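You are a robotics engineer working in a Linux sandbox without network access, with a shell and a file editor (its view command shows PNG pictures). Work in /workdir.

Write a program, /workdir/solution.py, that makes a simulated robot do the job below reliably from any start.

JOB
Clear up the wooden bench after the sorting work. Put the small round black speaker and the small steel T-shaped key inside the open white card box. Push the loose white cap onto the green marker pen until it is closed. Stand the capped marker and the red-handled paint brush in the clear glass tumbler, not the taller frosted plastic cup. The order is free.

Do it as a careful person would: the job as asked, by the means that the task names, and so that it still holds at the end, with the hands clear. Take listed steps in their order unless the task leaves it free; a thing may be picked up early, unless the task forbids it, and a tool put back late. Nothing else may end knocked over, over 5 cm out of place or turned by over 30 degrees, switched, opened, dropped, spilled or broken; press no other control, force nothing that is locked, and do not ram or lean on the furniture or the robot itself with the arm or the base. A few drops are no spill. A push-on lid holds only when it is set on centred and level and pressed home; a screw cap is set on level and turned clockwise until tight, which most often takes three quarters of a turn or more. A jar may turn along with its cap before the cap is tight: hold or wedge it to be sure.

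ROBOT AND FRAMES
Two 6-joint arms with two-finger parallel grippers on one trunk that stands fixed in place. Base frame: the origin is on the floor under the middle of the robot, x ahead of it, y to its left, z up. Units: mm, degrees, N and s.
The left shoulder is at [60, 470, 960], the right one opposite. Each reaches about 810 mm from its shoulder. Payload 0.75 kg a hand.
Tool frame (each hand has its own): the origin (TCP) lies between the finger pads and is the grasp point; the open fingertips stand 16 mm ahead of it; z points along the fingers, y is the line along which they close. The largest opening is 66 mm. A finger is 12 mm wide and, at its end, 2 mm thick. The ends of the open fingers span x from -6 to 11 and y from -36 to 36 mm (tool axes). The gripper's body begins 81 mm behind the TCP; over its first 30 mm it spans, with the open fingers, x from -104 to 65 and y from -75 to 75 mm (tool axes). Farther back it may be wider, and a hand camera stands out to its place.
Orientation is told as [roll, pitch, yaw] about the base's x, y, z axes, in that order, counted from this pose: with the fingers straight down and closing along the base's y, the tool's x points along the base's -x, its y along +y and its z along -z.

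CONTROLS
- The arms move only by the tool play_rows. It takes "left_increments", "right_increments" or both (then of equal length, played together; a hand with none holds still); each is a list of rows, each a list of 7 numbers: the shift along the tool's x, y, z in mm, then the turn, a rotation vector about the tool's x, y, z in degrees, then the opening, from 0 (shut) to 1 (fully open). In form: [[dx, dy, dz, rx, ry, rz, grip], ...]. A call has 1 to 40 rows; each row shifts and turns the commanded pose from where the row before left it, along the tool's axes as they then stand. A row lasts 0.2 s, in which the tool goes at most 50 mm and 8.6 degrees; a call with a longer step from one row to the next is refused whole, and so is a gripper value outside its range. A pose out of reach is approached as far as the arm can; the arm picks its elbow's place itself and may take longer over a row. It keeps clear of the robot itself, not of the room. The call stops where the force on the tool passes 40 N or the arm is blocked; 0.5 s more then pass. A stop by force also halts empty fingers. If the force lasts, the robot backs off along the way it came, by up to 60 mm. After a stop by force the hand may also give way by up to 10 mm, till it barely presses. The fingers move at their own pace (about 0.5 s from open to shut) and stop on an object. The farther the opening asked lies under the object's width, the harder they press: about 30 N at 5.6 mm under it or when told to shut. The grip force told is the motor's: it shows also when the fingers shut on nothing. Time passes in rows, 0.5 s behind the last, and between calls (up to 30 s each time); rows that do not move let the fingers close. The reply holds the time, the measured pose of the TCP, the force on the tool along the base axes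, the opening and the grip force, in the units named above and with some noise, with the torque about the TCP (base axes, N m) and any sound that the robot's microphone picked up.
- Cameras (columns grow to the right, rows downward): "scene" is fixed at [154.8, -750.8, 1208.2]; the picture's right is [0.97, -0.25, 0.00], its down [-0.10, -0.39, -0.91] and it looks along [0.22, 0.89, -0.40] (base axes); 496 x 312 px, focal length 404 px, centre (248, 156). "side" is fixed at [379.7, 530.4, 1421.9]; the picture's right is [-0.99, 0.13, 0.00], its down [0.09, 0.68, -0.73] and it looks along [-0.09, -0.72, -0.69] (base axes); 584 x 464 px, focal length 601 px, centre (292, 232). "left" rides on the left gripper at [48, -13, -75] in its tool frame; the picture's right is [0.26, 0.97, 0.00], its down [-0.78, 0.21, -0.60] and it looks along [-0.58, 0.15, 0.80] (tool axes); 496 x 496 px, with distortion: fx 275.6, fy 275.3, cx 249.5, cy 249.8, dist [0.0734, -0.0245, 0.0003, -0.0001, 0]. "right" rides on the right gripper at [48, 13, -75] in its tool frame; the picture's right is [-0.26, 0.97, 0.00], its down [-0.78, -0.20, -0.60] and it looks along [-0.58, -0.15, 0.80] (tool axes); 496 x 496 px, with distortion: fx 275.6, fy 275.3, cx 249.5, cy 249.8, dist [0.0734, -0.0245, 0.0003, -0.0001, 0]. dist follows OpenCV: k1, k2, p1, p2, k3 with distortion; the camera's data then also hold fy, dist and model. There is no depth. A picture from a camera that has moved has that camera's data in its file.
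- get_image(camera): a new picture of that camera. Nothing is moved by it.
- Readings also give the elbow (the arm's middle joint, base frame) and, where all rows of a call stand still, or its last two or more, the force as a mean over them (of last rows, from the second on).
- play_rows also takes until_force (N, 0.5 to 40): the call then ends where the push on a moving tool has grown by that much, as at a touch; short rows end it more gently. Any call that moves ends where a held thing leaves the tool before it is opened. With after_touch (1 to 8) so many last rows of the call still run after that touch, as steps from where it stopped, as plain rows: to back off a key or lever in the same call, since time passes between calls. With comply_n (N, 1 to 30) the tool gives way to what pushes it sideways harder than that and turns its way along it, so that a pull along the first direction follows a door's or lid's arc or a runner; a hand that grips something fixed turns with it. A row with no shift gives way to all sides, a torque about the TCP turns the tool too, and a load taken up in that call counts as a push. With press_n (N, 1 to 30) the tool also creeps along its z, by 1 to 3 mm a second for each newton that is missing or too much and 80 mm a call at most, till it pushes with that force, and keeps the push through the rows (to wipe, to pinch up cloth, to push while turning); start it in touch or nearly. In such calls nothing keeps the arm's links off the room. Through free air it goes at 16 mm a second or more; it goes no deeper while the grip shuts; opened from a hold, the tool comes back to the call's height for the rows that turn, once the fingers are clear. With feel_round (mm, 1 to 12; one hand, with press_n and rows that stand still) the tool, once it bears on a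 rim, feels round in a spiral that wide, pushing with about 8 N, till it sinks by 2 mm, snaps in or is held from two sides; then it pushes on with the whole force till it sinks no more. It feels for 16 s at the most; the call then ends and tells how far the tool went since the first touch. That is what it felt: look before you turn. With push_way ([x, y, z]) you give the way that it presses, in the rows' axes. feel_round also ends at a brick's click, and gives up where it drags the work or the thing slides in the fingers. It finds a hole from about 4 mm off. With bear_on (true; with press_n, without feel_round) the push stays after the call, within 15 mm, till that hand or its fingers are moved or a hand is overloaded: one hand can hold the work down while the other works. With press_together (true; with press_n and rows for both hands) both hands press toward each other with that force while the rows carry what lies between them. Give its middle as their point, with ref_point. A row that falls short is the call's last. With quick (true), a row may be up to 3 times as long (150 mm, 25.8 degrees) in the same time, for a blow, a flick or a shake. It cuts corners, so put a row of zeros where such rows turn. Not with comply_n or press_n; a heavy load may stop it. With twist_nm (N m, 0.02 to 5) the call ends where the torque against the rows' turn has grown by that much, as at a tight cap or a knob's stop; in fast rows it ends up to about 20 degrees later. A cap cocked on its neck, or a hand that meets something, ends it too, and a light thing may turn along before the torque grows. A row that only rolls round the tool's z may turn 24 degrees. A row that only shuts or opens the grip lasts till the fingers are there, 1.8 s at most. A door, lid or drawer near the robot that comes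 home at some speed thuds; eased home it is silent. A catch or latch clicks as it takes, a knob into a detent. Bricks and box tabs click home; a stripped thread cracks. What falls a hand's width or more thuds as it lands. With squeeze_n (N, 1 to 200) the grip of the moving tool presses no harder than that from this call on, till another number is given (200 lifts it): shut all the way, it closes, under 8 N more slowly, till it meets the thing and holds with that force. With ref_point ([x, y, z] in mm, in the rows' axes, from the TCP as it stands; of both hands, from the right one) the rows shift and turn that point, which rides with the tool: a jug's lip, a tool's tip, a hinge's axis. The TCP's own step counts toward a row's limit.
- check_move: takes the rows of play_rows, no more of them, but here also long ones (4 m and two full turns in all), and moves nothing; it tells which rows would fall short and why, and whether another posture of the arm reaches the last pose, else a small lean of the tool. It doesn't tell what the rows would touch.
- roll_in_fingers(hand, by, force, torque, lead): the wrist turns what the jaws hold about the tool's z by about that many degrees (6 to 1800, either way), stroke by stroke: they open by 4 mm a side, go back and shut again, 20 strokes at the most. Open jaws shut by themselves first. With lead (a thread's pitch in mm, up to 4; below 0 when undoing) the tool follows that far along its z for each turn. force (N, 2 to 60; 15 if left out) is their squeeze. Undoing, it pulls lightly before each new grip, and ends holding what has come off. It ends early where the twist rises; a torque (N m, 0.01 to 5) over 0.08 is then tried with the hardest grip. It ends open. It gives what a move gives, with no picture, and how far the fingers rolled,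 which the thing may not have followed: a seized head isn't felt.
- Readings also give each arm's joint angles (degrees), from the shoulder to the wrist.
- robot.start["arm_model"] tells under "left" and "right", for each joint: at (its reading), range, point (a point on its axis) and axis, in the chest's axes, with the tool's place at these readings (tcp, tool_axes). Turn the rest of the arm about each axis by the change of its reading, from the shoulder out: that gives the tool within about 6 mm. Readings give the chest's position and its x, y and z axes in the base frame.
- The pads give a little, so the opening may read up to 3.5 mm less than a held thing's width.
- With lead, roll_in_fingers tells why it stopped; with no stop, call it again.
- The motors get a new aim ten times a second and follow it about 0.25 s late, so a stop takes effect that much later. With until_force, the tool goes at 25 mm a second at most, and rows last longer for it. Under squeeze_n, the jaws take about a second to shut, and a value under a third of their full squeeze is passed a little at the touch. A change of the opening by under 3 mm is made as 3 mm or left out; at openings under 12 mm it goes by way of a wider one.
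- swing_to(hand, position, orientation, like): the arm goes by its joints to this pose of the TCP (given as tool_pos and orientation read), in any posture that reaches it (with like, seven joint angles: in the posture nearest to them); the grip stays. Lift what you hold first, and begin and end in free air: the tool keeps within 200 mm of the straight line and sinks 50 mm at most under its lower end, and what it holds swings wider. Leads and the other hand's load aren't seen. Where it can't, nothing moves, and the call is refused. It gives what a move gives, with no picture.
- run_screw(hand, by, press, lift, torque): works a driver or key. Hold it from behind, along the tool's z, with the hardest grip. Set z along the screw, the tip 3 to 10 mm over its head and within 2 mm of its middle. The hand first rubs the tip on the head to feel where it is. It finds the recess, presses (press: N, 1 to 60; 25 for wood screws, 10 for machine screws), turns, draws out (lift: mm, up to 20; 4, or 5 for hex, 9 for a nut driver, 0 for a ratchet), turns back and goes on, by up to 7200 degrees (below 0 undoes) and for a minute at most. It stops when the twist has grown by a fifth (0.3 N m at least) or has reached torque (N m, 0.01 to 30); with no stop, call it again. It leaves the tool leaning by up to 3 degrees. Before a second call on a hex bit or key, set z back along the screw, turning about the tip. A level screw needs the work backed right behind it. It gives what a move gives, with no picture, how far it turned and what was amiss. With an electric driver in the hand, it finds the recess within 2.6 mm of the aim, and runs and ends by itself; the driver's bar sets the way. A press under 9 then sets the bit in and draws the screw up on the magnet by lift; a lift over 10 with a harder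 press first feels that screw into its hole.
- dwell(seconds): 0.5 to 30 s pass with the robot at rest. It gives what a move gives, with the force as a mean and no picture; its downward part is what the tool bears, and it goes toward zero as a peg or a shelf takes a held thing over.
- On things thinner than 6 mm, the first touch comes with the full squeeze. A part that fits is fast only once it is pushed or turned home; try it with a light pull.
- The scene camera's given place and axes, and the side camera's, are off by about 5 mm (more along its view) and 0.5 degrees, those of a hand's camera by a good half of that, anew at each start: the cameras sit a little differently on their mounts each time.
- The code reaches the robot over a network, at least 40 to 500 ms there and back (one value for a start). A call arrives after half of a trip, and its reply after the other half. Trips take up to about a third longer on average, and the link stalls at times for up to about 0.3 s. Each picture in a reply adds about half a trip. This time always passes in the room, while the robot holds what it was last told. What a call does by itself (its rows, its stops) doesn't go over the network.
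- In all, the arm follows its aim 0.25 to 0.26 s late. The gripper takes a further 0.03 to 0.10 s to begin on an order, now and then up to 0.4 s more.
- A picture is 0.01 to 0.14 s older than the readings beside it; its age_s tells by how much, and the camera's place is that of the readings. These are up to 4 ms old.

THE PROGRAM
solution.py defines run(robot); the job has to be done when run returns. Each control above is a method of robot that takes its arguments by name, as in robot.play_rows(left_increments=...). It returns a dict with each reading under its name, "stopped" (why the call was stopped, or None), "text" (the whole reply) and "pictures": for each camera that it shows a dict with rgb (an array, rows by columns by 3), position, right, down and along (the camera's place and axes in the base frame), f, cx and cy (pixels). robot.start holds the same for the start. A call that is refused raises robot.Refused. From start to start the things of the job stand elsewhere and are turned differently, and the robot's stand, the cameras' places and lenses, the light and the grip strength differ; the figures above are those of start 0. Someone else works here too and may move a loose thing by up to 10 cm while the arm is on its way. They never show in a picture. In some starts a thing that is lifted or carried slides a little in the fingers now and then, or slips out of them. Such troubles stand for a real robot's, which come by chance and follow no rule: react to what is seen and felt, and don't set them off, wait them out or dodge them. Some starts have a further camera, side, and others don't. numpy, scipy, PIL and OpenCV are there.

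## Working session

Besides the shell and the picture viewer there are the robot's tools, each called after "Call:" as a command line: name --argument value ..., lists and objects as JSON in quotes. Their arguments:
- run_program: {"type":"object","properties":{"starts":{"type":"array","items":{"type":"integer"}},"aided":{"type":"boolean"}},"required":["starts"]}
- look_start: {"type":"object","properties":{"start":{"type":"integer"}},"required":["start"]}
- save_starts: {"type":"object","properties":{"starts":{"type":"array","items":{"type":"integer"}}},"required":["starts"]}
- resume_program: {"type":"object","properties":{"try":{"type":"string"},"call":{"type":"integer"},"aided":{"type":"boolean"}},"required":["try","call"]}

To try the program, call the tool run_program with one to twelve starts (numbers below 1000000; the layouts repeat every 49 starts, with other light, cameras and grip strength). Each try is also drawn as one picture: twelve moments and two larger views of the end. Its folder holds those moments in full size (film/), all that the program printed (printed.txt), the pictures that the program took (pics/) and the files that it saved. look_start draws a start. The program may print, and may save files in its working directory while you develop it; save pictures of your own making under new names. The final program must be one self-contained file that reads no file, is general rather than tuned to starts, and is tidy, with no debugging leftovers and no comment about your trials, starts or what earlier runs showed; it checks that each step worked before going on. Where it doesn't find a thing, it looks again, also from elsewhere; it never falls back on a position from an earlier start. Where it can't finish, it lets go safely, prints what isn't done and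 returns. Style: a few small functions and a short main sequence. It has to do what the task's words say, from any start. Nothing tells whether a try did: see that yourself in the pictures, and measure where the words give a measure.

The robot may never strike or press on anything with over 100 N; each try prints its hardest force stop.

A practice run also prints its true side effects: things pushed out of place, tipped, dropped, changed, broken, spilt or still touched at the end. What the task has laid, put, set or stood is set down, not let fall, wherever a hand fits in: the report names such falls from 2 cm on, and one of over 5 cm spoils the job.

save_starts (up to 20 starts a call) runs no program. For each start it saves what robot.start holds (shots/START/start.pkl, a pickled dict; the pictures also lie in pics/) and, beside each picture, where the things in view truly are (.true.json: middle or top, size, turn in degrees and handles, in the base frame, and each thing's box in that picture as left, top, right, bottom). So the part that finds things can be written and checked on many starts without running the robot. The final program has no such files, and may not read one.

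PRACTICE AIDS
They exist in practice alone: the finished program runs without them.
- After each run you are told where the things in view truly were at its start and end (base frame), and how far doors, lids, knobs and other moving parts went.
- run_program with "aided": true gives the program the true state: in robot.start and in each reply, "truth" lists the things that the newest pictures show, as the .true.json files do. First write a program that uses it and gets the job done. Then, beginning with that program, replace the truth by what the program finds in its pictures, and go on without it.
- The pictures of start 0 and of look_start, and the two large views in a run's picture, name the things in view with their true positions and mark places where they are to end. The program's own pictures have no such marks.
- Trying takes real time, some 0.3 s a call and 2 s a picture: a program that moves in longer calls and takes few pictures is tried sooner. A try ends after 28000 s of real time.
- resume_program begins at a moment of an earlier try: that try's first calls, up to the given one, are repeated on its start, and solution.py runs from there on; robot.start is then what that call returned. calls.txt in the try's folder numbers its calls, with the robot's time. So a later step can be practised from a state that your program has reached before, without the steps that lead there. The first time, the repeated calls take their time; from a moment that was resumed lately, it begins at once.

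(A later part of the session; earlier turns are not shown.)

```bash
cd /workdir; cat > tab.py <<'E'
import json,glob,sys,pickle
for s in range(int(sys.argv[1]),int(sys.argv[2])):
    T={}
    for f in glob.glob(f'shots/{s}/pics/*.true.json'):
        for t in json.load(open(f))['things']:
            T[(t['name'],'top' in t)]=t
    d=pickle.load(open(f'shots/{s}/start.pkl','rb'))
    print('==',s,list(d['pictures']),d['chest position'],d['left_tool_pos'],d['right_tool_pos'],d['pictures']['scene']['position'],d['pictures']['scene']['rgb'].shape)
    for (n,top),t in sorted(T.items()):
        if top: continue
        print('   %-28s'%n,t.get('centre'),t.get('size'),t.get('yaw'),t.get('tilt'),t.get('foot_top_z'))
E
python3 tab.py 0 20
```

```text
== 0 ['scene', 'right', 'left', 'side'] [0.0, 0.2, 959.9] [278.1, 82.3, 1082.9] [312.1, -167.7, 1070.1] [ 154.8 -750.8 1208.2] (312, 496, 3)
   black trim bar               [570.0, -220.0, 741.0] [145.0, 23.0, 13.0] 0.0 0 [734.0, 747.0]
   black webbing strap          [416.0, -388.0, 743.0] None None None None
   frosted plastic cup          [588.0, 60.0, 797.0] [82.0, 82.0, 126.0] -90.0 0 [734.0, 860.0]
   glass tumbler                [500.0, 80.0, 780.0] [80.0, 78.0, 92.0] -90.0 0 [734.0, 826.0]
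   green marker                 [345.0, -75.0, 743.0] [17.0, 17.0, 108.0] 0.0 90 [733.0, 753.0]
   marker cap                   [345.0, 52.0, 752.0] [19.0, 17.0, 36.0] -90.0 0 [734.0, 770.0]
   narrow red paint brush       [417.0, 62.0, 741.0] [169.0, 34.0, 14.0] -85.0 0 [734.0, 749.0]
   pale grey light switch       [427.0, -352.0, 740.0] [86.0, 86.0, 12.0] -73.0 0 [734.0, 746.0]
   red perfume bottle           [571.0, -321.0, 749.0] [89.0, 49.0, 29.0] 35.0 0 [734.0, 763.0]
   small black speaker          [431.0, -87.0, 742.0] [40.0, 40.0, 15.0] -75.0 0 [734.0, 749.0]
   small steel t key            [389.0, -242.0, 738.0] [61.0, 26.0, 7.0] -24.0 0 [734.0, 741.0]
   white card insert            [531.0, -96.0, 763.0] [114.0, 74.0, 58.0] -9.0 0 [734.0, 792.0]
== 1 ['scene', 'right', 'left', 'side'] [-0.1, 0.0, 959.9] [315.4, 161.0, 1046.2] [270.4, -104.4, 1064.9] [ 491.8 -696.8 1090.5] (312, 496, 3)
   black three-way socket wrench [515.0, 285.0, 742.0] [115.0, 133.0, 16.0] -90.0 0 [734.0, 750.0]
   black webbing strap          [416.0, -338.0, 743.0] None None None None
   frosted plastic cup          [588.0, 110.0, 797.0] [82.0, 82.0, 126.0] -90.0 0 [734.0, 860.0]
   glass tumbler                [500.0, 130.0, 780.0] [80.0, 78.0, 92.0] -90.0 0 [734.0, 826.0]
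   green marker                 [345.0, -25.0, 743.0] [17.0, 17.0, 108.0] 0.0 90 [733.0, 753.0]
   marker cap                   [345.0, 102.0, 752.0] [19.0, 17.0, 36.0] -90.0 0 [734.0, 770.0]
   narrow red paint brush       [383.0, 275.0, 741.0] [169.0, 34.0, 14.0] -97.0 0 [734.0, 749.0]
   pale grey light switch       [427.0, -302.0, 740.0] [86.0, 86.0, 12.0] -73.0 0 [734.0, 746.0]
   small black speaker          [503.0, -99.0, 742.0] [40.0, 40.0, 15.0] 157.0 0 [734.0, 749.0]
   small steel t key            [425.0, -173.0, 738.0] [61.0, 26.0, 7.0] 55.0 0 [734.0, 741.0]
   white card insert            [523.0, 15.0, 763.0] [114.0, 74.0, 58.0] 176.0 0 [734.0, 792.0]
== 2 ['scene', 'right', 'left', 'side'] [0.0, 0.1, 960.0] [326.4, 137.8, 1012.5] [314.4, -162.6, 1101.1] [ 560.4 -726.4 1197.7] (312, 496, 3)
   black three-way socket wrench [565.0, 285.0, 742.0] [115.0, 133.0, 16.0] -90.0 0 [734.0, 750.0]
   black webbing strap          [466.0, -338.0, 743.0] None None None None
   frosted plastic cup          [638.0, 110.0, 797.0] [82.0, 82.0, 126.0] -90.0 0 [734.0, 860.0]
   glass tumbler                [550.0, 130.0, 780.0] [80.0, 78.0, 92.0] -90.0 0 [734.0, 826.0]
   green marker                 [395.0, -25.0, 743.0] [17.0, 17.0, 108.0] 0.0 90 [733.0, 753.0]
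   marker cap                   [395.0, 102.0, 752.0] [19.0, 17.0, 36.0] -90.0 0 [734.0, 770.0]
   narrow red paint brush       [475.0, 170.0, 741.0] [169.0, 34.0, 14.0] 110.0 0 [734.0, 749.0]
   pale grey light switch       [477.0, -302.0, 740.0] [86.0, 86.0, 12.0] -73.0 0 [734.0, 746.0]
   small black speaker          [425.0, -202.0, 742.0] [40.0, 40.0, 15.0] -122.0 0 [734.0, 749.0]
   small steel t key            [476.0, -84.0, 738.0] [61.0, 26.0, 7.0] -178.0 0 [734.0, 741.0]
   white card insert            [612.0, -65.0, 763.0] [114.0, 74.0, 58.0] 30.0 0 [734.0, 792.0]
== 3 ['scene', 'right', 'left', 'side'] [0.0, 0.0, 960.0] [336.9, 110.4, 1043.5] [376.6, -181.7, 1012.9] [-158.1  515.1 1204.8] (312, 496, 3)
   black three-way socket wrench [515.0, 285.0, 742.0] [115.0, 133.0, 16.0] -90.0 0 [734.0, 750.0]
   black trim bar               [570.0, -170.0, 741.0] [145.0, 23.0, 13.0] 0.0 0 [734.0, 747.0]
   black webbing strap          [416.0, -338.0, 743.0] None None None None
   blue bottle opener           [545.0, -343.0, 736.0] [176.0, 41.0, 3.0] -150.0 0 [734.0, 737.0]
   frosted plastic cup          [588.0, 110.0, 797.0] [82.0, 82.0, 126.0] -90.0 0 [734.0, 860.0]
   glass tumbler                [500.0, 130.0, 780.0] [80.0, 78.0, 92.0] -90.0 0 [734.0, 826.0]
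   green marker                 [345.0, -25.0, 743.0] [17.0, 17.0, 108.0] 0.0 90 [733.0, 753.0]
   marker cap                   [345.0, 102.0, 752.0] [19.0, 17.0, 36.0] -90.0 0 [734.0, 770.0]
   narrow red paint brush       [397.0, 92.0, 741.0] [169.0, 34.0, 14.0] -90.0 0 [734.0, 749.0]
   pale grey light switch       [427.0, -302.0, 740.0] [86.0, 86.0, 12.0] -73.0 0 [734.0, 746.0]
   perfume bottle sprayer       [612.0, -242.0, 749.0] None None None None
   red perfume bottle           [571.0, -271.0, 749.0] [89.0, 49.0, 29.0] 35.0 0 [734.0, 763.0]
   small black speaker          [435.0, -130.0, 742.0] [40.0, 40.0, 15.0] 64.0 0 [734.0, 749.0]
   small steel t key            [412.0, -51.0, 738.0] [61.0, 26.0, 7.0] -120.0 0 [734.0, 741.0]
   white card insert            [582.0, -36.0, 763.0] [114.0, 74.0, 58.0] -100.0 0 [734.0, 792.0]
== 4 ['scene', 'right', 'left', 'side'] [-0.0, 0.0, 960.1] [372.4, 190.8, 1012.3] [340.6, -95.8, 1011.8] [ 448.5 -991.3 1122.6] (312, 496, 3)
   black three-way socket wrench [565.0, 335.0, 742.0] [115.0, 133.0, 16.0] -90.0 0 [734.0, 750.0]
   black trim bar               [620.0, -120.0, 741.0] [145.0, 23.0, 13.0] 0.0 0 [734.0, 747.0]
   black webbing strap          [466.0, -288.0, 743.0] None None None None
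   blue bottle opener           [595.0, -293.0, 736.0] [176.0, 41.0, 3.0] -150.0 0 [734.0, 737.0]
   frosted plastic cup          [638.0, 160.0, 797.0] [82.0, 82.0, 126.0] -90.0 0 [734.0, 860.0]
   glass tumbler                [550.0, 180.0, 780.0] [80.0, 78.0, 92.0] -90.0 0 [734.0, 826.0]
   green marker                 [395.0, 25.0, 743.0] [17.0, 17.0, 108.0] 0.0 90 [733.0, 753.0]
   marker cap                   [395.0, 152.0, 752.0] [19.0, 17.0, 36.0] -90.0 0 [734.0, 770.0]
   narrow red paint brush       [453.0, 293.0, 741.0] [169.0, 34.0, 14.0] -84.0 0 [734.0, 749.0]
   pale grey light switch       [477.0, -252.0, 740.0] [86.0, 86.0, 12.0] -73.0 0 [734.0, 746.0]
   perfume bottle sprayer       [662.0, -192.0, 749.0] None None None None
   red perfume bottle           [621.0, -221.0, 749.0] [89.0, 49.0, 29.0] 35.0 0 [734.0, 763.0]
   small black speaker          [427.0, -86.0, 742.0] [40.0, 40.0, 15.0] 57.0 0 [734.0, 749.0]
   small steel t key            [516.0, -75.0, 738.0] [61.0, 26.0, 7.0] -12.0 0 [734.0, 741.0]
   white card insert            [526.0, 23.0, 763.0] [114.0, 74.0, 58.0] -150.0 0 [734.0, 792.0]
== 5 ['scene', 'right', 'left', 'side'] [0.1, -0.0, 960.0] [336.4, 111.1, 1011.8] [341.5, -241.7, 1051.8] [ 352.5 -762.9 1182.7] (312, 496, 3)
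   black three-way socket wrench [515.0, 235.0, 742.0] [115.0, 133.0, 16.0] -90.0 0 [734.0, 750.0]
   black trim bar               [570.0, -220.0, 741.0] [145.0, 23.0, 13.0] 0.0 0 [734.0, 747.0]
   black webbing strap          [416.0, -388.0, 743.0] None None None None
   blue bottle opener           [545.0, -393.0, 736.0] [176.0, 41.0, 3.0] -150.0 0 [734.0, 737.0]
   frosted plastic cup          [588.0, 60.0, 797.0] [82.0, 82.0, 126.0] -90.0 0 [734.0, 860.0]
   glass tumbler                [500.0, 80.0, 780.0] [80.0, 78.0, 92.0] -90.0 0 [734.0, 826.0]
   green marker                 [345.0, -75.0, 743.0] [17.0, 17.0, 108.0] 0.0 90 [733.0, 753.0]
   marker cap                   [345.0, 52.0, 752.0] [19.0, 17.0, 36.0] -90.0 0 [734.0, 770.0]
   narrow red paint brush       [409.0, 104.0, 741.0] [169.0, 34.0, 14.0] 97.0 0 [734.0, 749.0]
   pale grey light switch       [427.0, -352.0, 740.0] [86.0, 86.0, 12.0] -73.0 0 [734.0, 746.0]
   perfume bottle sprayer       [612.0, -292.0, 749.0] None None None None
   red perfume bottle           [571.0, -321.0, 749.0] [89.0, 49.0, 29.0] 35.0 0 [734.0, 763.0]
   small black speaker          [366.0, -185.0, 742.0] [40.0, 40.0, 15.0] 52.0 0 [734.0, 749.0]
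   small steel t key            [395.0, -251.0, 738.0] [61.0, 26.0, 7.0] 18.0 0 [734.0, 741.0]
   white card insert            [504.0, -86.0, 763.0] [114.0, 74.0, 58.0] 115.0 0 [734.0, 792.0]
== 6 ['scene', 'right', 'left', 'side'] [0.0, -0.0, 960.0] [321.7, 147.7, 1046.4] [334.6, -115.3, 1012.3] [ 315.3 -766.7 1088. ] (312, 496, 3)
   black three-way socket wrench [515.0, 285.0, 742.0] [115.0, 133.0, 16.0] -90.0 0 [734.0, 750.0]
   black trim bar               [570.0, -170.0, 741.0] [145.0, 23.0, 13.0] 0.0 0 [734.0, 747.0]
   black webbing strap          [416.0, -338.0, 743.0] None None None None
   blue bottle opener           [546.0, -343.0, 736.0] [176.0, 41.0, 3.0] -150.0 0 [734.0, 737.0]
   frosted plastic cup          [588.0, 110.0, 797.0] [82.0, 82.0, 126.0] -90.0 0 [734.0, 860.0]
   glass tumbler                [500.0, 130.0, 780.0] [80.0, 78.0, 92.0] -90.0 0 [734.0, 826.0]
   green marker                 [345.0, -25.0, 743.0] [17.0, 17.0, 108.0] 0.0 90 [733.0, 753.0]
   marker cap                   [345.0, 102.0, 752.0] [19.0, 17.0, 36.0] -90.0 0 [734.0, 770.0]
   narrow red paint brush       [410.0, 209.0, 741.0] [169.0, 34.0, 14.0] -91.0 0 [734.0, 749.0]
   pale grey light switch       [427.0, -302.0, 740.0] [86.0, 86.0, 12.0] -73.0 0 [734.0, 746.0]
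   perfume bottle sprayer       [612.0, -242.0, 749.0] None None None None
   red perfume bottle           [571.0, -271.0, 749.0] [89.0, 49.0, 29.0] 35.0 0 [734.0, 763.0]
   small black speaker          [401.0, -54.0, 742.0] [40.0, 40.0, 15.0] 48.0 0 [734.0, 749.0]
   small steel t key            [387.0, -188.0, 738.0] [61.0, 26.0, 7.0] -103.0 0 [734.0, 741.0]
   white card insert            [593.0, -70.0, 763.0] [114.0, 74.0, 58.0] 73.0 0 [734.0, 792.0]
== 7 ['scene', 'right', 'left', 'side'] [-0.0, -0.1, 960.0] [326.1, 138.6, 1032.3] [311.9, -168.7, 1084.1] [ 423.7 -791.2 1065.8] (312, 496, 3)
   black three-way socket wrench [515.0, 285.0, 742.0] [115.0, 133.0, 16.0] -90.0 0 [734.0, 750.0]
   black trim bar               [570.0, -170.0, 741.0] [145.0, 23.0, 13.0] 0.0 0 [734.0, 747.0]
   black webbing strap          [416.0, -338.0, 743.0] None None None None
   frosted plastic cup          [588.0, 110.0, 797.0] [82.0, 82.0, 126.0] -90.0 0 [734.0, 860.0]
   glass tumbler                [500.0, 130.0, 780.0] [80.0, 78.0, 92.0] -90.0 0 [734.0, 826.0]
   green marker                 [345.0, -25.0, 743.0] [17.0, 17.0, 108.0] 0.0 90 [733.0, 753.0]
   marker cap                   [345.0, 102.0, 752.0] [19.0, 17.0, 36.0] -90.0 0 [734.0, 770.0]
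   narrow red paint brush       [409.0, 129.0, 741.0] [169.0, 34.0, 14.0] 103.0 0 [734.0, 749.0]
   pale grey light switch       [427.0, -302.0, 740.0] [86.0, 86.0, 12.0] -73.0 0 [734.0, 746.0]
   red perfume bottle           [571.0, -271.0, 749.0] [89.0, 49.0, 29.0] 35.0 0 [734.0, 763.0]
   small black speaker          [386.0, -196.0, 742.0] [40.0, 40.0, 15.0] 47.0 0 [734.0, 749.0]
   small steel t key            [455.0, -44.0, 738.0] [61.0, 26.0, 7.0] 151.0 0 [734.0, 741.0]
   white card insert            [567.0, -98.0, 763.0] [114.0, 74.0, 58.0] 9.0 0 [734.0, 792.0]
== 8 ['scene', 'right', 'left', 'side'] [0.2, -0.1, 960.0] [317.8, 156.5, 1069.3] [277.0, -86.9, 1087.3] [ 244.  -709.8 1103.5] (312, 496, 3)
   black three-way socket wrench [515.0, 285.0, 742.0] [115.0, 133.0, 16.0] -90.0 0 [734.0, 750.0]
   black webbing strap          [416.0, -338.0, 743.0] None None None None
   frosted plastic cup          [588.0, 110.0, 797.0] [82.0, 82.0, 126.0] -90.0 0 [734.0, 860.0]
   glass tumbler                [500.0, 130.0, 780.0] [80.0, 78.0, 92.0] -90.0 0 [734.0, 826.0]
   green marker                 [345.0, -25.0, 743.0] [17.0, 17.0, 108.0] 0.0 90 [733.0, 753.0]
   marker cap                   [345.0, 102.0, 752.0] [19.0, 17.0, 36.0] -90.0 0 [734.0, 770.0]
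   narrow red paint brush       [394.0, 254.0, 741.0] [169.0, 34.0, 14.0] 102.0 0 [734.0, 749.0]
   pale grey light switch       [427.0, -302.0, 740.0] [86.0, 86.0, 12.0] -73.0 0 [734.0, 746.0]
   small black speaker          [435.0, -37.0, 742.0] [40.0, 40.0, 15.0] -133.0 0 [734.0, 749.0]
   small steel t key            [399.0, -154.0, 738.0] [61.0, 26.0, 7.0] 113.0 0 [734.0, 741.0]
   white card insert            [553.0, -44.0, 763.0] [114.0, 74.0, 58.0] -106.0 0 [734.0, 792.0]
== 9 ['scene', 'right', 'left', 'side'] [0.3, -0.1, 960.1] [268.2, 111.3, 1080.1] [391.6, -233.9, 1036.8] [ 490.1 -764.9 1197.8] (312, 496, 3)
   big led bulb                 [520.0, -483.0, 765.0] [63.0, 63.0, 136.0] -76.0 90 [728.0, 802.0]
   black power adapter          [451.0, -539.0, 749.0] [80.0, 47.0, 28.0] 176.0 0 [734.0, 763.0]
   black trim bar               [570.0, -170.0, 741.0] [145.0, 23.0, 13.0] 0.0 0 [734.0, 747.0]
   black webbing strap          [416.0, -338.0, 743.0] None None None None
   blue bottle opener           [545.0, -343.0, 736.0] [176.0, 41.0, 3.0] -150.0 0 [734.0, 737.0]
   glass tumbler                [500.0, 130.0, 780.0] [80.0, 78.0, 92.0] -90.0 0 [734.0, 826.0]
   green marker                 [345.0, -25.0, 743.0] [17.0, 17.0, 108.0] 0.0 90 [733.0, 753.0]
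   marker cap                   [345.0, 102.0, 752.0] [19.0, 17.0, 36.0] -90.0 0 [734.0, 770.0]
   narrow red paint brush       [407.0, 97.0, 741.0] [169.0, 34.0, 14.0] -86.0 0 [734.0, 749.0]
   pale grey light switch       [427.0, -302.0, 740.0] [86.0, 86.0, 12.0] -73.0 0 [734.0, 746.0]
   perfume bottle sprayer       [612.0, -242.0, 749.0] None None None None
   red perfume bottle           [571.0, -271.0, 749.0] [89.0, 49.0, 29.0] 35.0 0 [734.0, 763.0]
   small black speaker          [385.0, -139.0, 742.0] [40.0, 40.0, 15.0] -131.0 0 [734.0, 749.0]
   small steel t key            [425.0, -207.0, 738.0] [61.0, 26.0, 7.0] -165.0 0 [734.0, 741.0]
   white card insert            [584.0, -73.0, 763.0] [114.0, 74.0, 58.0] -163.0 0 [734.0, 792.0]
== 10 ['scene', 'right', 'left', 'side'] [0.0, -0.1, 960.0] [325.4, 140.0, 1011.8] [332.8, -119.1, 1011.7] [ 291.8  748.5 1177.8] (312, 496, 3)
   black three-way socket wrench [565.0, 285.0, 742.0] [115.0, 133.0, 16.0] -90.0 0 [734.0, 750.0]
   black trim bar               [620.0, -170.0, 741.0] [145.0, 23.0, 13.0] 0.0 0 [734.0, 747.0]
   black webbing strap          [466.0, -338.0, 743.0] None None None None
   blue bottle opener           [596.0, -343.0, 736.0] [176.0, 41.0, 3.0] -150.0 0 [734.0, 737.0]
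   frosted plastic cup          [638.0, 110.0, 797.0] [82.0, 82.0, 126.0] -90.0 0 [734.0, 860.0]
   glass tumbler                [550.0, 130.0, 780.0] [80.0, 78.0, 92.0] -90.0 0 [734.0, 826.0]
   green marker                 [395.0, -25.0, 743.0] [17.0, 17.0, 108.0] 0.0 90 [733.0, 753.0]
   marker cap                   [395.0, 102.0, 752.0] [19.0, 17.0, 36.0] -90.0 0 [734.0, 770.0]
   narrow red paint brush       [475.0, 170.0, 741.0] [169.0, 34.0, 14.0] 110.0 0 [734.0, 749.0]
   pale grey light switch       [477.0, -302.0, 740.0] [86.0, 86.0, 12.0] -73.0 0 [734.0, 746.0]
   perfume bottle sprayer       [662.0, -242.0, 749.0] None None None None
   red perfume bottle           [621.0, -271.0, 749.0] [89.0, 49.0, 29.0] 35.0 0 [734.0, 763.0]
   small black speaker          [421.0, -119.0, 742.0] [40.0, 40.0, 15.0] 145.0 0 [734.0, 749.0]
   small steel t key            [509.0, -200.0, 738.0] [61.0, 26.0, 7.0] 112.0 0 [734.0, 741.0]
   white card insert            [583.0, -50.0, 763.0] [114.0, 74.0, 58.0] 133.0 0 [734.0, 792.0]
== 11 ['scene', 'right', 'left', 'side'] [-0.1, -0.1, 960.1] [336.1, 109.5, 1011.6] [319.9, -152.6, 1065.5] [ 196.9 -715.4 1138.2] (312, 496, 3)
   black three-way socket wrench [515.0, 285.0, 742.0] [115.0, 133.0, 16.0] -90.0 0 [734.0, 750.0]
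   black trim bar               [570.0, -170.0, 741.0] [145.0, 23.0, 13.0] 0.0 0 [734.0, 747.0]
   black webbing strap          [416.0, -338.0, 743.0] None None None None
   blue bottle opener           [546.0, -343.0, 736.0] [176.0, 41.0, 3.0] -150.0 0 [734.0, 737.0]
   frosted plastic cup          [588.0, 110.0, 797.0] [82.0, 82.0, 126.0] -90.0 0 [734.0, 860.0]
   glass tumbler                [500.0, 130.0, 780.0] [80.0, 78.0, 92.0] -90.0 0 [734.0, 826.0]
   green marker                 [345.0, -25.0, 743.0] [17.0, 17.0, 108.0] 0.0 90 [733.0, 753.0]
   marker cap                   [345.0, 102.0, 752.0] [19.0, 17.0, 36.0] -90.0 0 [734.0, 770.0]
   narrow red paint brush       [425.0, 170.0, 741.0] [169.0, 34.0, 14.0] 110.0 0 [734.0, 749.0]
   pale grey light switch       [427.0, -302.0, 740.0] [86.0, 86.0, 12.0] -73.0 0 [734.0, 746.0]
   perfume bottle sprayer       [612.0, -242.0, 749.0] None None None None
   red perfume bottle           [571.0, -271.0, 749.0] [89.0, 49.0, 29.0] 35.0 0 [734.0, 763.0]
   small black speaker          [399.0, -113.0, 742.0] [40.0, 40.0, 15.0] -32.0 0 [734.0, 749.0]
   small steel t key            [374.0, -208.0, 738.0] [61.0, 26.0, 7.0] 15.0 0 [734.0, 741.0]
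   white card insert            [516.0, -56.0, 763.0] [114.0, 74.0, 58.0] -179.0 0 [734.0, 792.0]
== 12 ['scene', 'right', 'left', 'side'] [0.2, 0.1, 960.1] [351.0, 48.8, 1011.0] [310.9, -169.7, 1105.9] [ 281.1 -830.9 1171.1] (312, 496, 3)
   black three-way socket wrench [515.0, 185.0, 742.0] [115.0, 133.0, 16.0] -90.0 0 [734.0, 750.0]
   frosted plastic cup          [588.0, 10.0, 797.0] [82.0, 82.0, 126.0] -90.0 0 [734.0, 860.0]
   glass tumbler                [500.0, 30.0, 780.0] [80.0, 78.0, 92.0] -90.0 0 [734.0, 826.0]
   green marker                 [345.0, -125.0, 743.0] [17.0, 17.0, 108.0] 0.0 90 [733.0, 753.0]
   marker cap                   [345.0, 2.0, 752.0] [19.0, 17.0, 36.0] -90.0 0 [734.0, 770.0]
   narrow red paint brush       [425.0, 69.0, 741.0] [169.0, 34.0, 14.0] 110.0 0 [734.0, 749.0]
   pale grey light switch       [427.0, -402.0, 740.0] [86.0, 86.0, 12.0] -73.0 0 [734.0, 746.0]
   small black speaker          [441.0, -213.0, 742.0] [40.0, 40.0, 15.0] -80.0 0 [734.0, 749.0]
   small steel t key            [459.0, -127.0, 738.0] [61.0, 26.0, 7.0] -105.0 0 [734.0, 741.0]
   white card insert            [582.0, -173.0, 763.0] [114.0, 74.0, 58.0] 119.0 0 [734.0, 792.0]
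== 13 ['scene', 'right', 'left', 'side'] [-0.1, -0.2, 960.0] [317.4, 157.9, 1050.2] [266.6, -114.2, 1065.3] [ 523.4 -726.  1130. ] (312, 496, 3)
   black three-way socket wrench [515.0, 285.0, 742.0] [115.0, 133.0, 16.0] -90.0 0 [734.0, 750.0]
   black trim bar               [570.0, -170.0, 741.0] [145.0, 23.0, 13.0] 0.0 0 [734.0, 747.0]
   black webbing strap          [416.0, -338.0, 743.0] None None None None
   frosted plastic cup          [588.0, 110.0, 797.0] [82.0, 82.0, 126.0] -90.0 0 [734.0, 860.0]
   glass tumbler                [500.0, 130.0, 780.0] [80.0, 78.0, 92.0] -90.0 0 [734.0, 826.0]
   green marker                 [345.0, -25.0, 743.0] [17.0, 17.0, 108.0] 0.0 90 [733.0, 753.0]
   marker cap                   [345.0, 102.0, 752.0] [19.0, 17.0, 36.0] -90.0 0 [734.0, 770.0]
   narrow red paint brush       [425.0, 170.0, 741.0] [169.0, 34.0, 14.0] 110.0 0 [734.0, 749.0]
   pale grey light switch       [427.0, -302.0, 740.0] [86.0, 86.0, 12.0] -73.0 0 [734.0, 746.0]
   small black speaker          [420.0, -72.0, 742.0] [40.0, 40.0, 15.0] -136.0 0 [734.0, 749.0]
   small steel t key            [381.0, -146.0, 738.0] [61.0, 26.0, 7.0] 126.0 0 [734.0, 741.0]
   white card insert            [582.0, -36.0, 763.0] [114.0, 74.0, 58.0] 23.0 0 [734.0, 792.0]
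== 14 ['scene', 'right', 'left', 'side'] [-0.1, -0.1, 960.0] [332.6, 123.6, 1057.1] [328.0, -132.5, 1050.4] [ 308.6 -707.1 1137.8] (312, 496, 3)
   black three-way socket wrench [515.0, 285.0, 742.0] [115.0, 133.0, 16.0] -90.0 0 [734.0, 750.0]
   black trim bar               [570.0, -170.0, 741.0] [145.0, 23.0, 13.0] 0.0 0 [734.0, 747.0]
   black webbing strap          [416.0, -338.0, 743.0] None None None None
   blue bottle opener           [546.0, -343.0, 736.0] [176.0, 41.0, 3.0] -150.0 0 [734.0, 737.0]
   frosted plastic cup          [588.0, 110.0, 797.0] [82.0, 82.0, 126.0] -90.0 0 [734.0, 860.0]
   glass tumbler                [500.0, 130.0, 780.0] [80.0, 78.0, 92.0] -90.0 0 [734.0, 826.0]
   green marker                 [345.0, -25.0, 743.0] [17.0, 17.0, 108.0] 0.0 90 [733.0, 753.0]
   marker cap                   [345.0, 102.0, 752.0] [19.0, 17.0, 36.0] -90.0 0 [734.0, 770.0]
   narrow red paint brush       [403.0, 202.0, 741.0] [169.0, 34.0, 14.0] -86.0 0 [734.0, 749.0]
   pale grey light switch       [427.0, -302.0, 740.0] [86.0, 86.0, 12.0] -73.0 0 [734.0, 746.0]
   perfume bottle sprayer       [612.0, -242.0, 749.0] None None None None
   red perfume bottle           [571.0, -271.0, 749.0] [89.0, 49.0, 29.0] 35.0 0 [734.0, 763.0]
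   small black speaker          [413.0, -40.0, 742.0] [40.0, 40.0, 15.0] 49.0 0 [734.0, 749.0]
   small steel t key            [439.0, -114.0, 738.0] [61.0, 26.0, 7.0] 88.0 0 [734.0, 741.0]
   white card insert            [565.0, -41.0, 763.0] [114.0, 74.0, 58.0] -172.0 0 [734.0, 792.0]
== 15 ['scene', 'right', 'left', 'side'] [0.1, -0.1, 960.1] [329.9, 129.9, 1059.3] [275.5, -90.8, 1072.0] [ 294.5 -708.1 1169. ] (312, 496, 3)
   black three-way socket wrench [515.0, 285.0, 742.0] [115.0, 133.0, 16.0] -90.0 0 [734.0, 750.0]
   black webbing strap          [416.0, -338.0, 743.0] None None None None
   frosted plastic cup          [588.0, 110.0, 797.0] [82.0, 82.0, 126.0] -90.0 0 [734.0, 860.0]
   glass tumbler                [500.0, 130.0, 780.0] [80.0, 78.0, 92.0] -90.0 0 [734.0, 826.0]
   green marker                 [345.0, -25.0, 743.0] [17.0, 17.0, 108.0] 0.0 90 [733.0, 753.0]
   marker cap                   [345.0, 102.0, 752.0] [19.0, 17.0, 36.0] -90.0 0 [734.0, 770.0]
   narrow red paint brush       [425.0, 170.0, 741.0] [169.0, 34.0, 14.0] 110.0 0 [734.0, 749.0]
   pale grey light switch       [427.0, -302.0, 740.0] [86.0, 86.0, 12.0] -73.0 0 [734.0, 746.0]
   small black speaker          [368.0, -161.0, 742.0] [40.0, 40.0, 15.0] 60.0 0 [734.0, 749.0]
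   small steel t key            [441.0, -131.0, 738.0] [61.0, 26.0, 7.0] -111.0 0 [734.0, 741.0]
   white card insert            [572.0, 2.0, 763.0] [114.0, 74.0, 58.0] -2.0 0 [734.0, 792.0]
== 16 ['scene', 'right', 'left', 'side'] [0.0, 0.0, 960.0] [314.4, 163.8, 1100.4] [338.0, -104.0, 1011.4] [ 506.  -734.8 1083.3] (312, 496, 3)
   black three-way socket wrench [515.0, 285.0, 742.0] [115.0, 133.0, 16.0] -90.0 0 [734.0, 750.0]
   black trim bar               [570.0, -170.0, 741.0] [145.0, 23.0, 13.0] 0.0 0 [734.0, 747.0]
   black webbing strap          [416.0, -338.0, 743.0] None None None None
   blue bottle opener           [546.0, -343.0, 736.0] [176.0, 41.0, 3.0] -150.0 0 [734.0, 737.0]
   frosted plastic cup          [588.0, 110.0, 797.0] [82.0, 82.0, 126.0] -90.0 0 [734.0, 860.0]
   glass tumbler                [444.0, 59.0, 780.0] [80.0, 78.0, 92.0] -149.0 0 [734.0, 826.0]
   green marker                 [345.0, -25.0, 743.0] [17.0, 17.0, 108.0] 0.0 90 [733.0, 753.0]
   marker cap                   [345.0, 102.0, 752.0] [19.0, 17.0, 36.0] -90.0 0 [734.0, 770.0]
   narrow red paint brush       [361.0, 226.0, 741.0] [169.0, 34.0, 14.0] 85.0 0 [734.0, 749.0]
   pale grey light switch       [427.0, -302.0, 740.0] [86.0, 86.0, 12.0] -73.0 0 [734.0, 746.0]
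   perfume bottle sprayer       [612.0, -242.0, 749.0] None None None None
   red perfume bottle           [571.0, -271.0, 749.0] [89.0, 49.0, 29.0] 35.0 0 [734.0, 763.0]
   small black speaker          [395.0, -134.0, 742.0] [40.0, 40.0, 15.0] -17.0 0 [734.0, 749.0]
   small steel t key            [416.0, -66.0, 738.0] [61.0, 26.0, 7.0] -149.0 0 [734.0, 741.0]
   white card insert            [583.0, -62.0, 763.0] [114.0, 74.0, 58.0] 52.0 0 [734.0, 792.0]
== 17 ['scene', 'right', 'left', 'side'] [-0.0, 0.0, 959.9] [303.3, 183.7, 1119.0] [330.0, -128.1, 1011.9] [ 228.7 -731.9 1067.9] (312, 496, 3)
   black three-way socket wrench [515.0, 285.0, 742.0] [115.0, 133.0, 16.0] -90.0 0 [734.0, 750.0]
   black trim bar               [570.0, -170.0, 741.0] [145.0, 23.0, 13.0] 0.0 0 [734.0, 747.0]
   black webbing strap          [416.0, -338.0, 743.0] None None None None
   blue bottle opener           [546.0, -343.0, 736.0] [176.0, 41.0, 3.0] -150.0 0 [734.0, 737.0]
   frosted plastic cup          [588.0, 110.0, 797.0] [82.0, 82.0, 126.0] -90.0 0 [734.0, 860.0]
   glass tumbler                [500.0, 130.0, 780.0] [80.0, 78.0, 92.0] -90.0 0 [734.0, 826.0]
   green marker                 [345.0, -25.0, 743.0] [17.0, 17.0, 108.0] 0.0 90 [733.0, 753.0]
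   marker cap                   [345.0, 102.0, 752.0] [19.0, 17.0, 36.0] -90.0 0 [734.0, 770.0]
   narrow red paint brush       [425.0, 170.0, 741.0] [169.0, 34.0, 14.0] 110.0 0 [734.0, 749.0]
   pale grey light switch       [427.0, -302.0, 740.0] [86.0, 86.0, 12.0] -73.0 0 [734.0, 746.0]
   perfume bottle sprayer       [612.0, -242.0, 749.0] None None None None
   red perfume bottle           [571.0, -271.0, 749.0] [89.0, 49.0, 29.0] 35.0 0 [734.0, 763.0]
   small black speaker          [438.0, -131.0, 742.0] [40.0, 40.0, 15.0] -69.0 0 [734.0, 749.0]
   small steel t key            [516.0, -121.0, 738.0] [61.0, 26.0, 7.0] -18.0 0 [734.0, 741.0]
   white card insert            [467.0, 25.0, 763.0] [114.0, 74.0, 58.0] 0.0 0 [734.0, 792.0]
== 18 ['scene', 'right', 'left', 'side'] [0.0, 0.0, 960.1] [395.6, 469.4, 1036.6] [278.3, -406.0, 1133.6] [ 658.9  842.7 1209.2] (312, 496, 3)
   black trim bar               [318.0, -559.0, 741.0] [145.0, 23.0, 13.0] -45.0 0 [734.0, 747.0]
   frosted plastic cup          [529.0, -373.0, 797.0] [82.0, 82.0, 126.0] -135.0 0 [734.0, 860.0]
   glass tumbler                [481.0, -297.0, 780.0] [80.0, 78.0, 92.0] -135.0 0 [734.0, 826.0]
   green marker                 [262.0, -297.0, 743.0] [17.0, 17.0, 108.0] -45.0 90 [733.0, 753.0]
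   marker cap                   [352.0, -207.0, 752.0] [19.0, 17.0, 36.0] -135.0 0 [734.0, 770.0]
   narrow red paint brush       [437.0, -140.0, 741.0] [169.0, 34.0, 14.0] 47.0 0 [734.0, 749.0]
   pale grey light switch       [124.0, -551.0, 740.0] [86.0, 86.0, 12.0] -118.0 0 [734.0, 746.0]
   perfume bottle sprayer       [297.0, -639.0, 749.0] None None None None
   red perfume bottle           [247.0, -631.0, 749.0] [89.0, 49.0, 29.0] -10.0 0 [734.0, 763.0]
   small black speaker          [284.0, -402.0, 742.0] [40.0, 40.0, 15.0] -6.0 0 [734.0, 749.0]
   small steel t key            [250.0, -478.0, 738.0] [61.0, 26.0, 7.0] -121.0 0 [734.0, 741.0]
   white card insert            [413.0, -465.0, 763.0] [114.0, 74.0, 58.0] -113.0 0 [734.0, 792.0]
== 19 ['scene', 'right', 'left', 'side'] [-0.1, -0.0, 960.1] [323.5, 143.5, 1012.7] [340.2, -98.5, 1011.9] [ 231.7 -706.2 1093.6] (312, 496, 3)
   black three-way socket wrench [515.0, 285.0, 742.0] [115.0, 133.0, 16.0] -90.0 0 [734.0, 750.0]
   black trim bar               [570.0, -170.0, 741.0] [145.0, 23.0, 13.0] 0.0 0 [734.0, 747.0]
   black webbing strap          [416.0, -338.0, 743.0] None None None None
   blue bottle opener           [545.0, -343.0, 736.0] [176.0, 41.0, 3.0] -150.0 0 [734.0, 737.0]
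   frosted plastic cup          [588.0, 110.0, 797.0] [82.0, 82.0, 126.0] -90.0 0 [734.0, 860.0]
   glass tumbler                [484.0, 114.0, 780.0] [80.0, 78.0, 92.0] -107.0 0 [734.0, 826.0]
   green marker                 [345.0, -25.0, 743.0] [17.0, 17.0, 108.0] 0.0 90 [733.0, 753.0]
   marker cap                   [345.0, 102.0, 752.0] [19.0, 17.0, 36.0] -90.0 0 [734.0, 770.0]
   narrow red paint brush       [373.0, 252.0, 741.0] [169.0, 34.0, 14.0] 112.0 0 [734.0, 749.0]
   pale grey light switch       [427.0, -302.0, 740.0] [86.0, 86.0, 12.0] -73.0 0 [734.0, 746.0]
   perfume bottle sprayer       [612.0, -242.0, 749.0] None None None None
   red perfume bottle           [571.0, -271.0, 749.0] [89.0, 49.0, 29.0] 35.0 0 [734.0, 763.0]
   small black speaker          [358.0, -152.0, 742.0] [40.0, 40.0, 15.0] 52.0 0 [734.0, 749.0]
   small steel t key            [441.0, -88.0, 738.0] [61.0, 26.0, 7.0] 61.0 0 [734.0, 741.0]
   white card insert            [549.0, -44.0, 763.0] [114.0, 74.0, 58.0] 100.0 0 [734.0, 792.0]
```

```bash
cd /workdir; cat > mont.py <<'E'
import sys,pickle,numpy as np,cv2
def fit(im,h):
    return cv2.resize(im,(int(im.shape[1]*h/im.shape[0]),h),interpolation=cv2.INTER_AREA)
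rows=[]
for s in sys.argv[2:]:
    d=pickle.load(open(f'shots/{s}/start.pkl','rb'))
    ims=[fit(d['pictures'][c]['rgb'],400) for c in ['scene','left','right','side'] if c in d['pictures']]
    r=np.hstack(ims).copy(); cv2.putText(r,s,(5,25),0,1,(255,255,0),2)
    rows.append(r)
W=max(r.shape[1] for r in rows)
cv2.imwrite(sys.argv[1],np.vstack([np.pad(r,((0,0),(0,W-r.shape[1]),(0,0))) for r in rows])[:,:,::-1])
E
mkdir -p v; python3 mont.py v/a.png 1 2 3; python3 mont.py v/b.png 10 16 18
```

```text
(no output)
```

View /workdir/v/a.png

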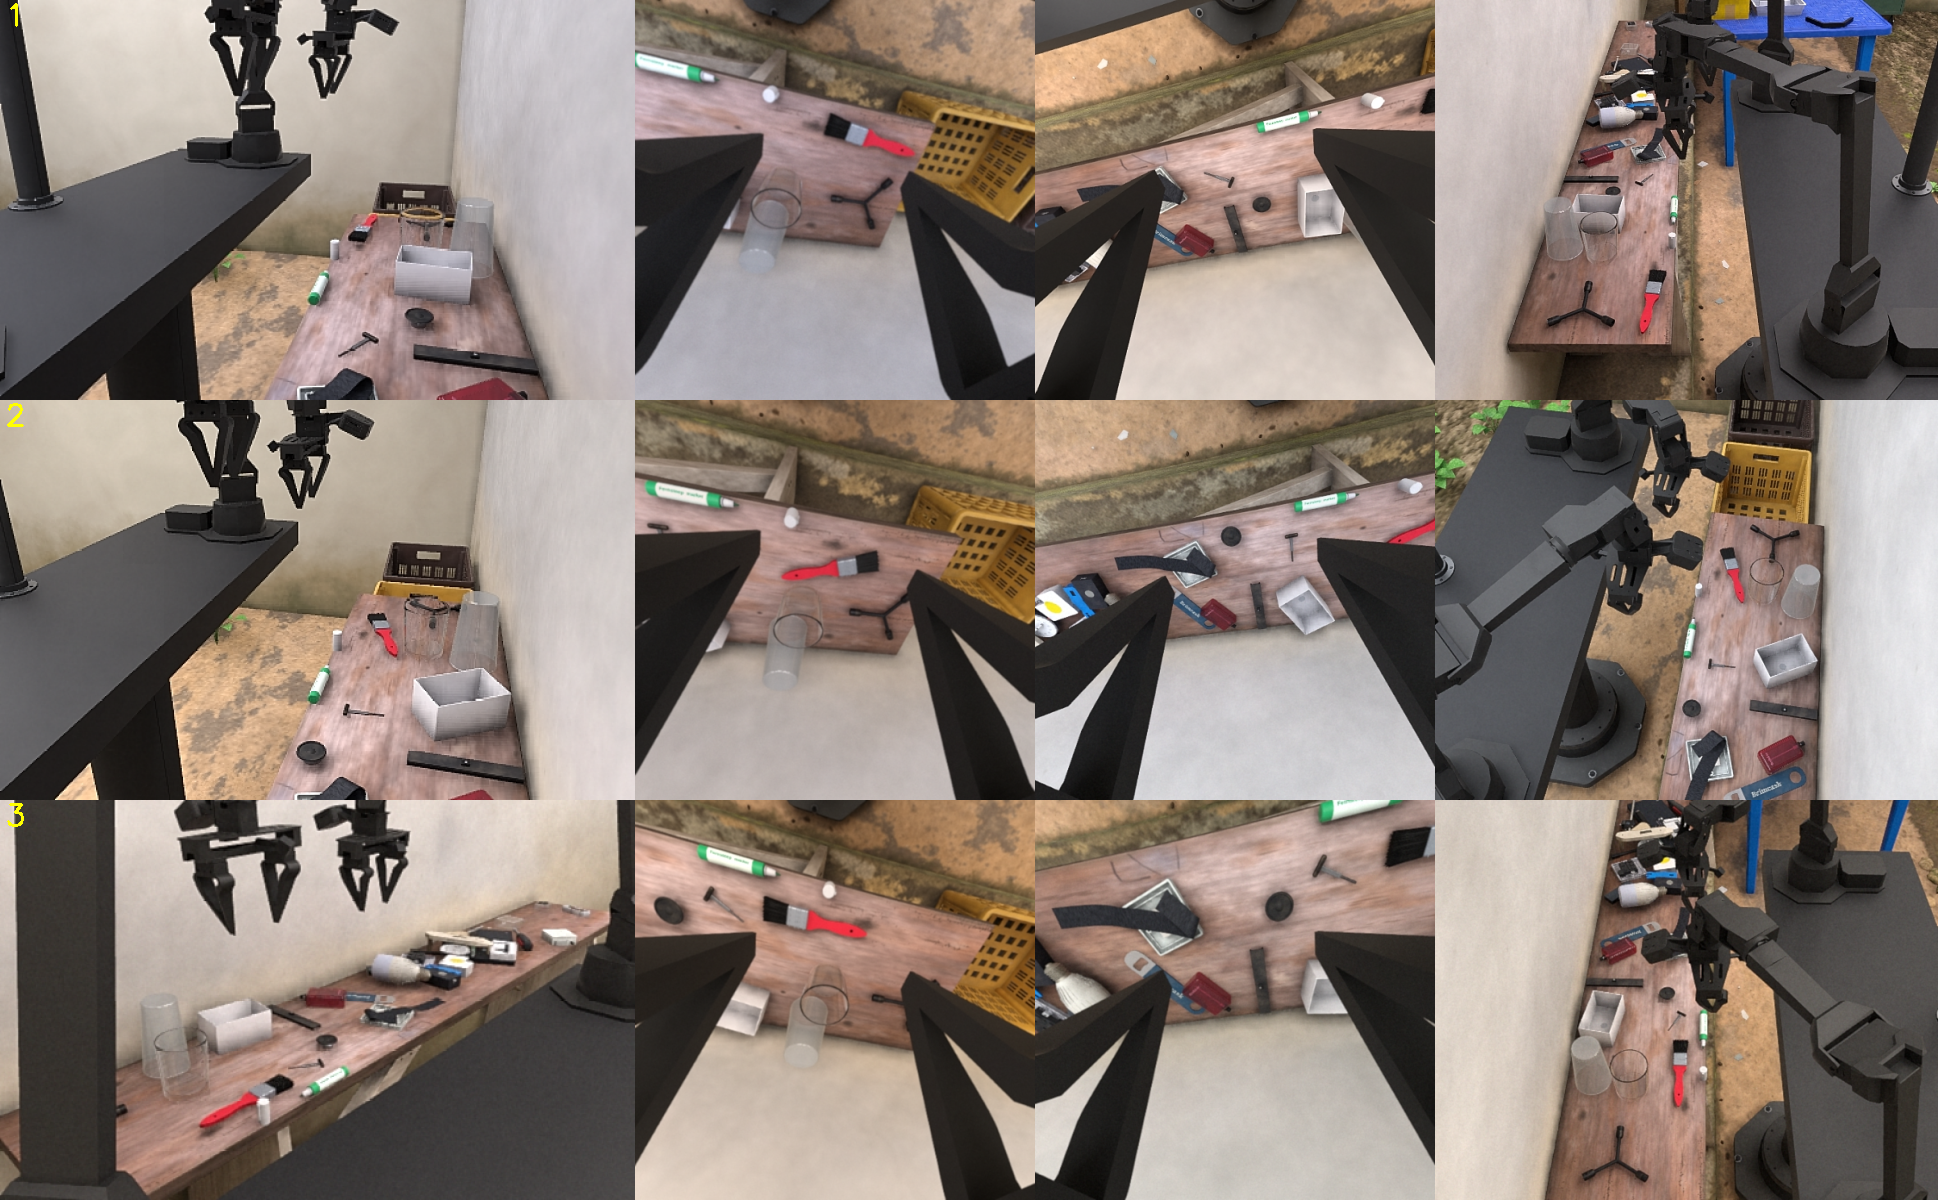

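View /workdir/v/b.png

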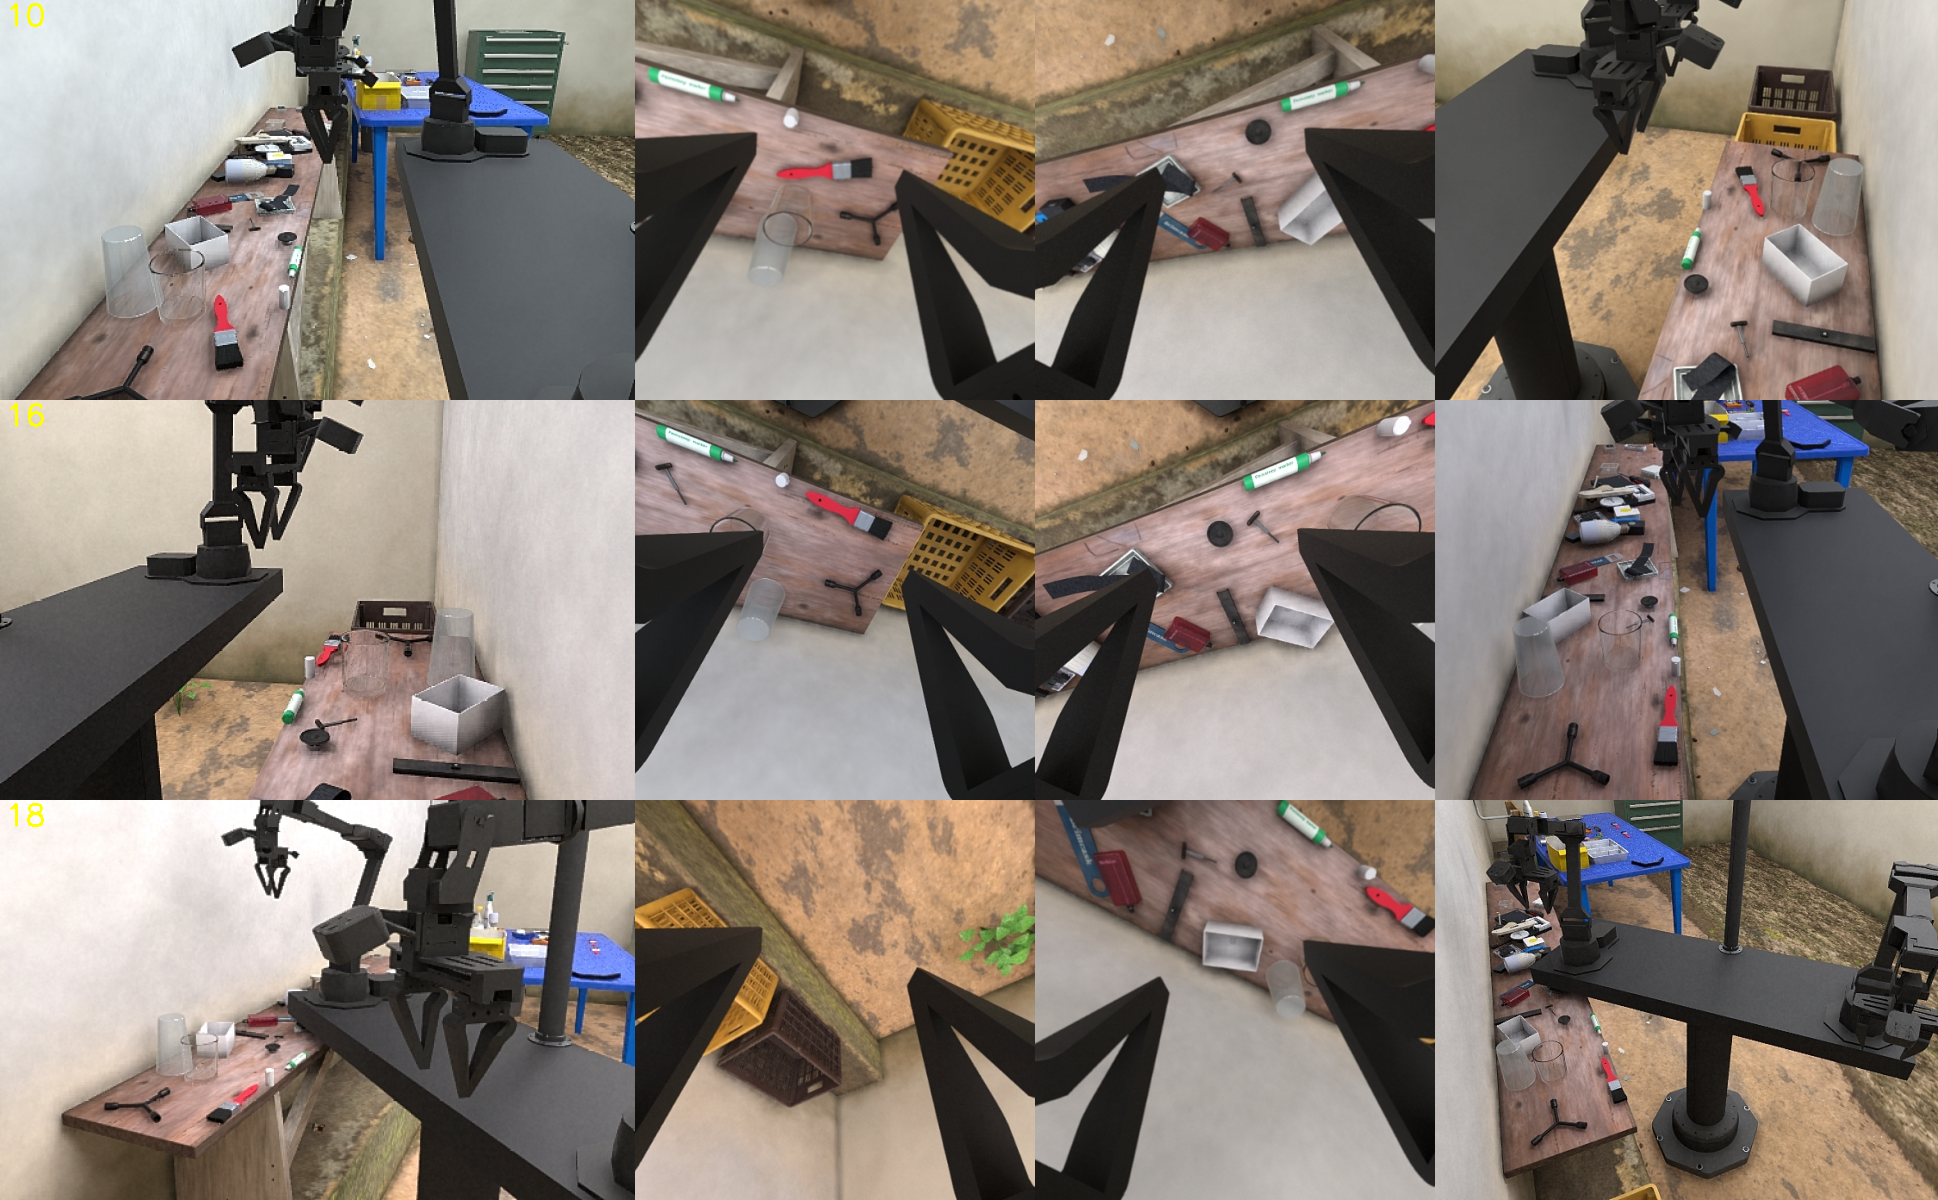

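Call:
save_starts --starts '[20,21,22,23,24,25,26,27,28,29,30,31,32,33,34,35,36,37,38,39]'

```text
shots/20: start.pkl, pics/000_scene.true.json, pics/000_right.true.json, pics/000_left.true.json, pics/000_side.true.json
shots/21: start.pkl, pics/000_scene.true.json, pics/000_right.true.json, pics/000_left.true.json, pics/000_side.true.json
shots/22: start.pkl, pics/000_scene.true.json, pics/000_right.true.json, pics/000_left.true.json, pics/000_side.true.json
shots/23: start.pkl, pics/000_scene.true.json, pics/000_right.true.json, pics/000_left.true.json, pics/000_side.true.json
shots/24: start.pkl, pics/000_scene.true.json, pics/000_right.true.json, pics/000_left.true.json, pics/000_side.true.json
shots/25: start.pkl, pics/000_scene.true.json, pics/000_right.true.json, pics/000_left.true.json, pics/000_side.true.json
shots/26: start.pkl, pics/000_scene.true.json, pics/000_right.true.json, pics/000_left.true.json, pics/000_side.true.json
shots/27: start.pkl, pics/000_scene.true.json, pics/000_right.true.json, pics/000_left.true.json, pics/000_side.true.json
shots/28: start.pkl, pics/000_scene.true.json, pics/000_right.true.json, pics/000_left.true.json, pics/000_side.true.json
shots/29: start.pkl, pics/000_scene.true.json, pics/000_right.true.json, pics/000_left.true.json, pics/000_side.true.json
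shots/30: start.pkl, pics/000_scene.true.json, pics/000_right.true.json, pics/000_left.true.json, pics/000_side.true.json
shots/31: start.pkl, pics/000_scene.true.json, pics/000_right.true.json, pics/000_left.true.json, pics/000_side.true.json
shots/32: start.pkl, pics/000_scene.true.json, pics/000_right.true.json, pics/000_left.true.json, pics/000_side.true.json
shots/33: start.pkl, pics/000_scene.true.json, pics/000_right.true.json, pics/000_left.true.json, pics/000_side.true.json
shots/34: start.pkl, pics/000_scene.true.json, pics/000_right.true.json, pics/000_left.true.json, pics/000_side.true.json
shots/35: start.pkl, pics/000_scene.true.json, pics/000_right.true.json, pics/000_left.true.json, pics/000_side.true.json
shots/36: start.pkl, pics/000_scene.true.json, pics/000_right.true.json, pics/000_left.true.json, pics/000_side.true.json
shots/37: start.pkl, pics/000_scene.true.json, pics/000_right.true.json, pics/000_left.true.json, pics/000_side.true.json
shots/38: start.pkl, pics/000_scene.true.json, pics/000_right.true.json, pics/000_left.true.json, pics/000_side.true.json
shots/39: start.pkl, pics/000_scene.true.json, pics/000_right.true.json, pics/000_left.true.json, pics/000_side.true.json
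```

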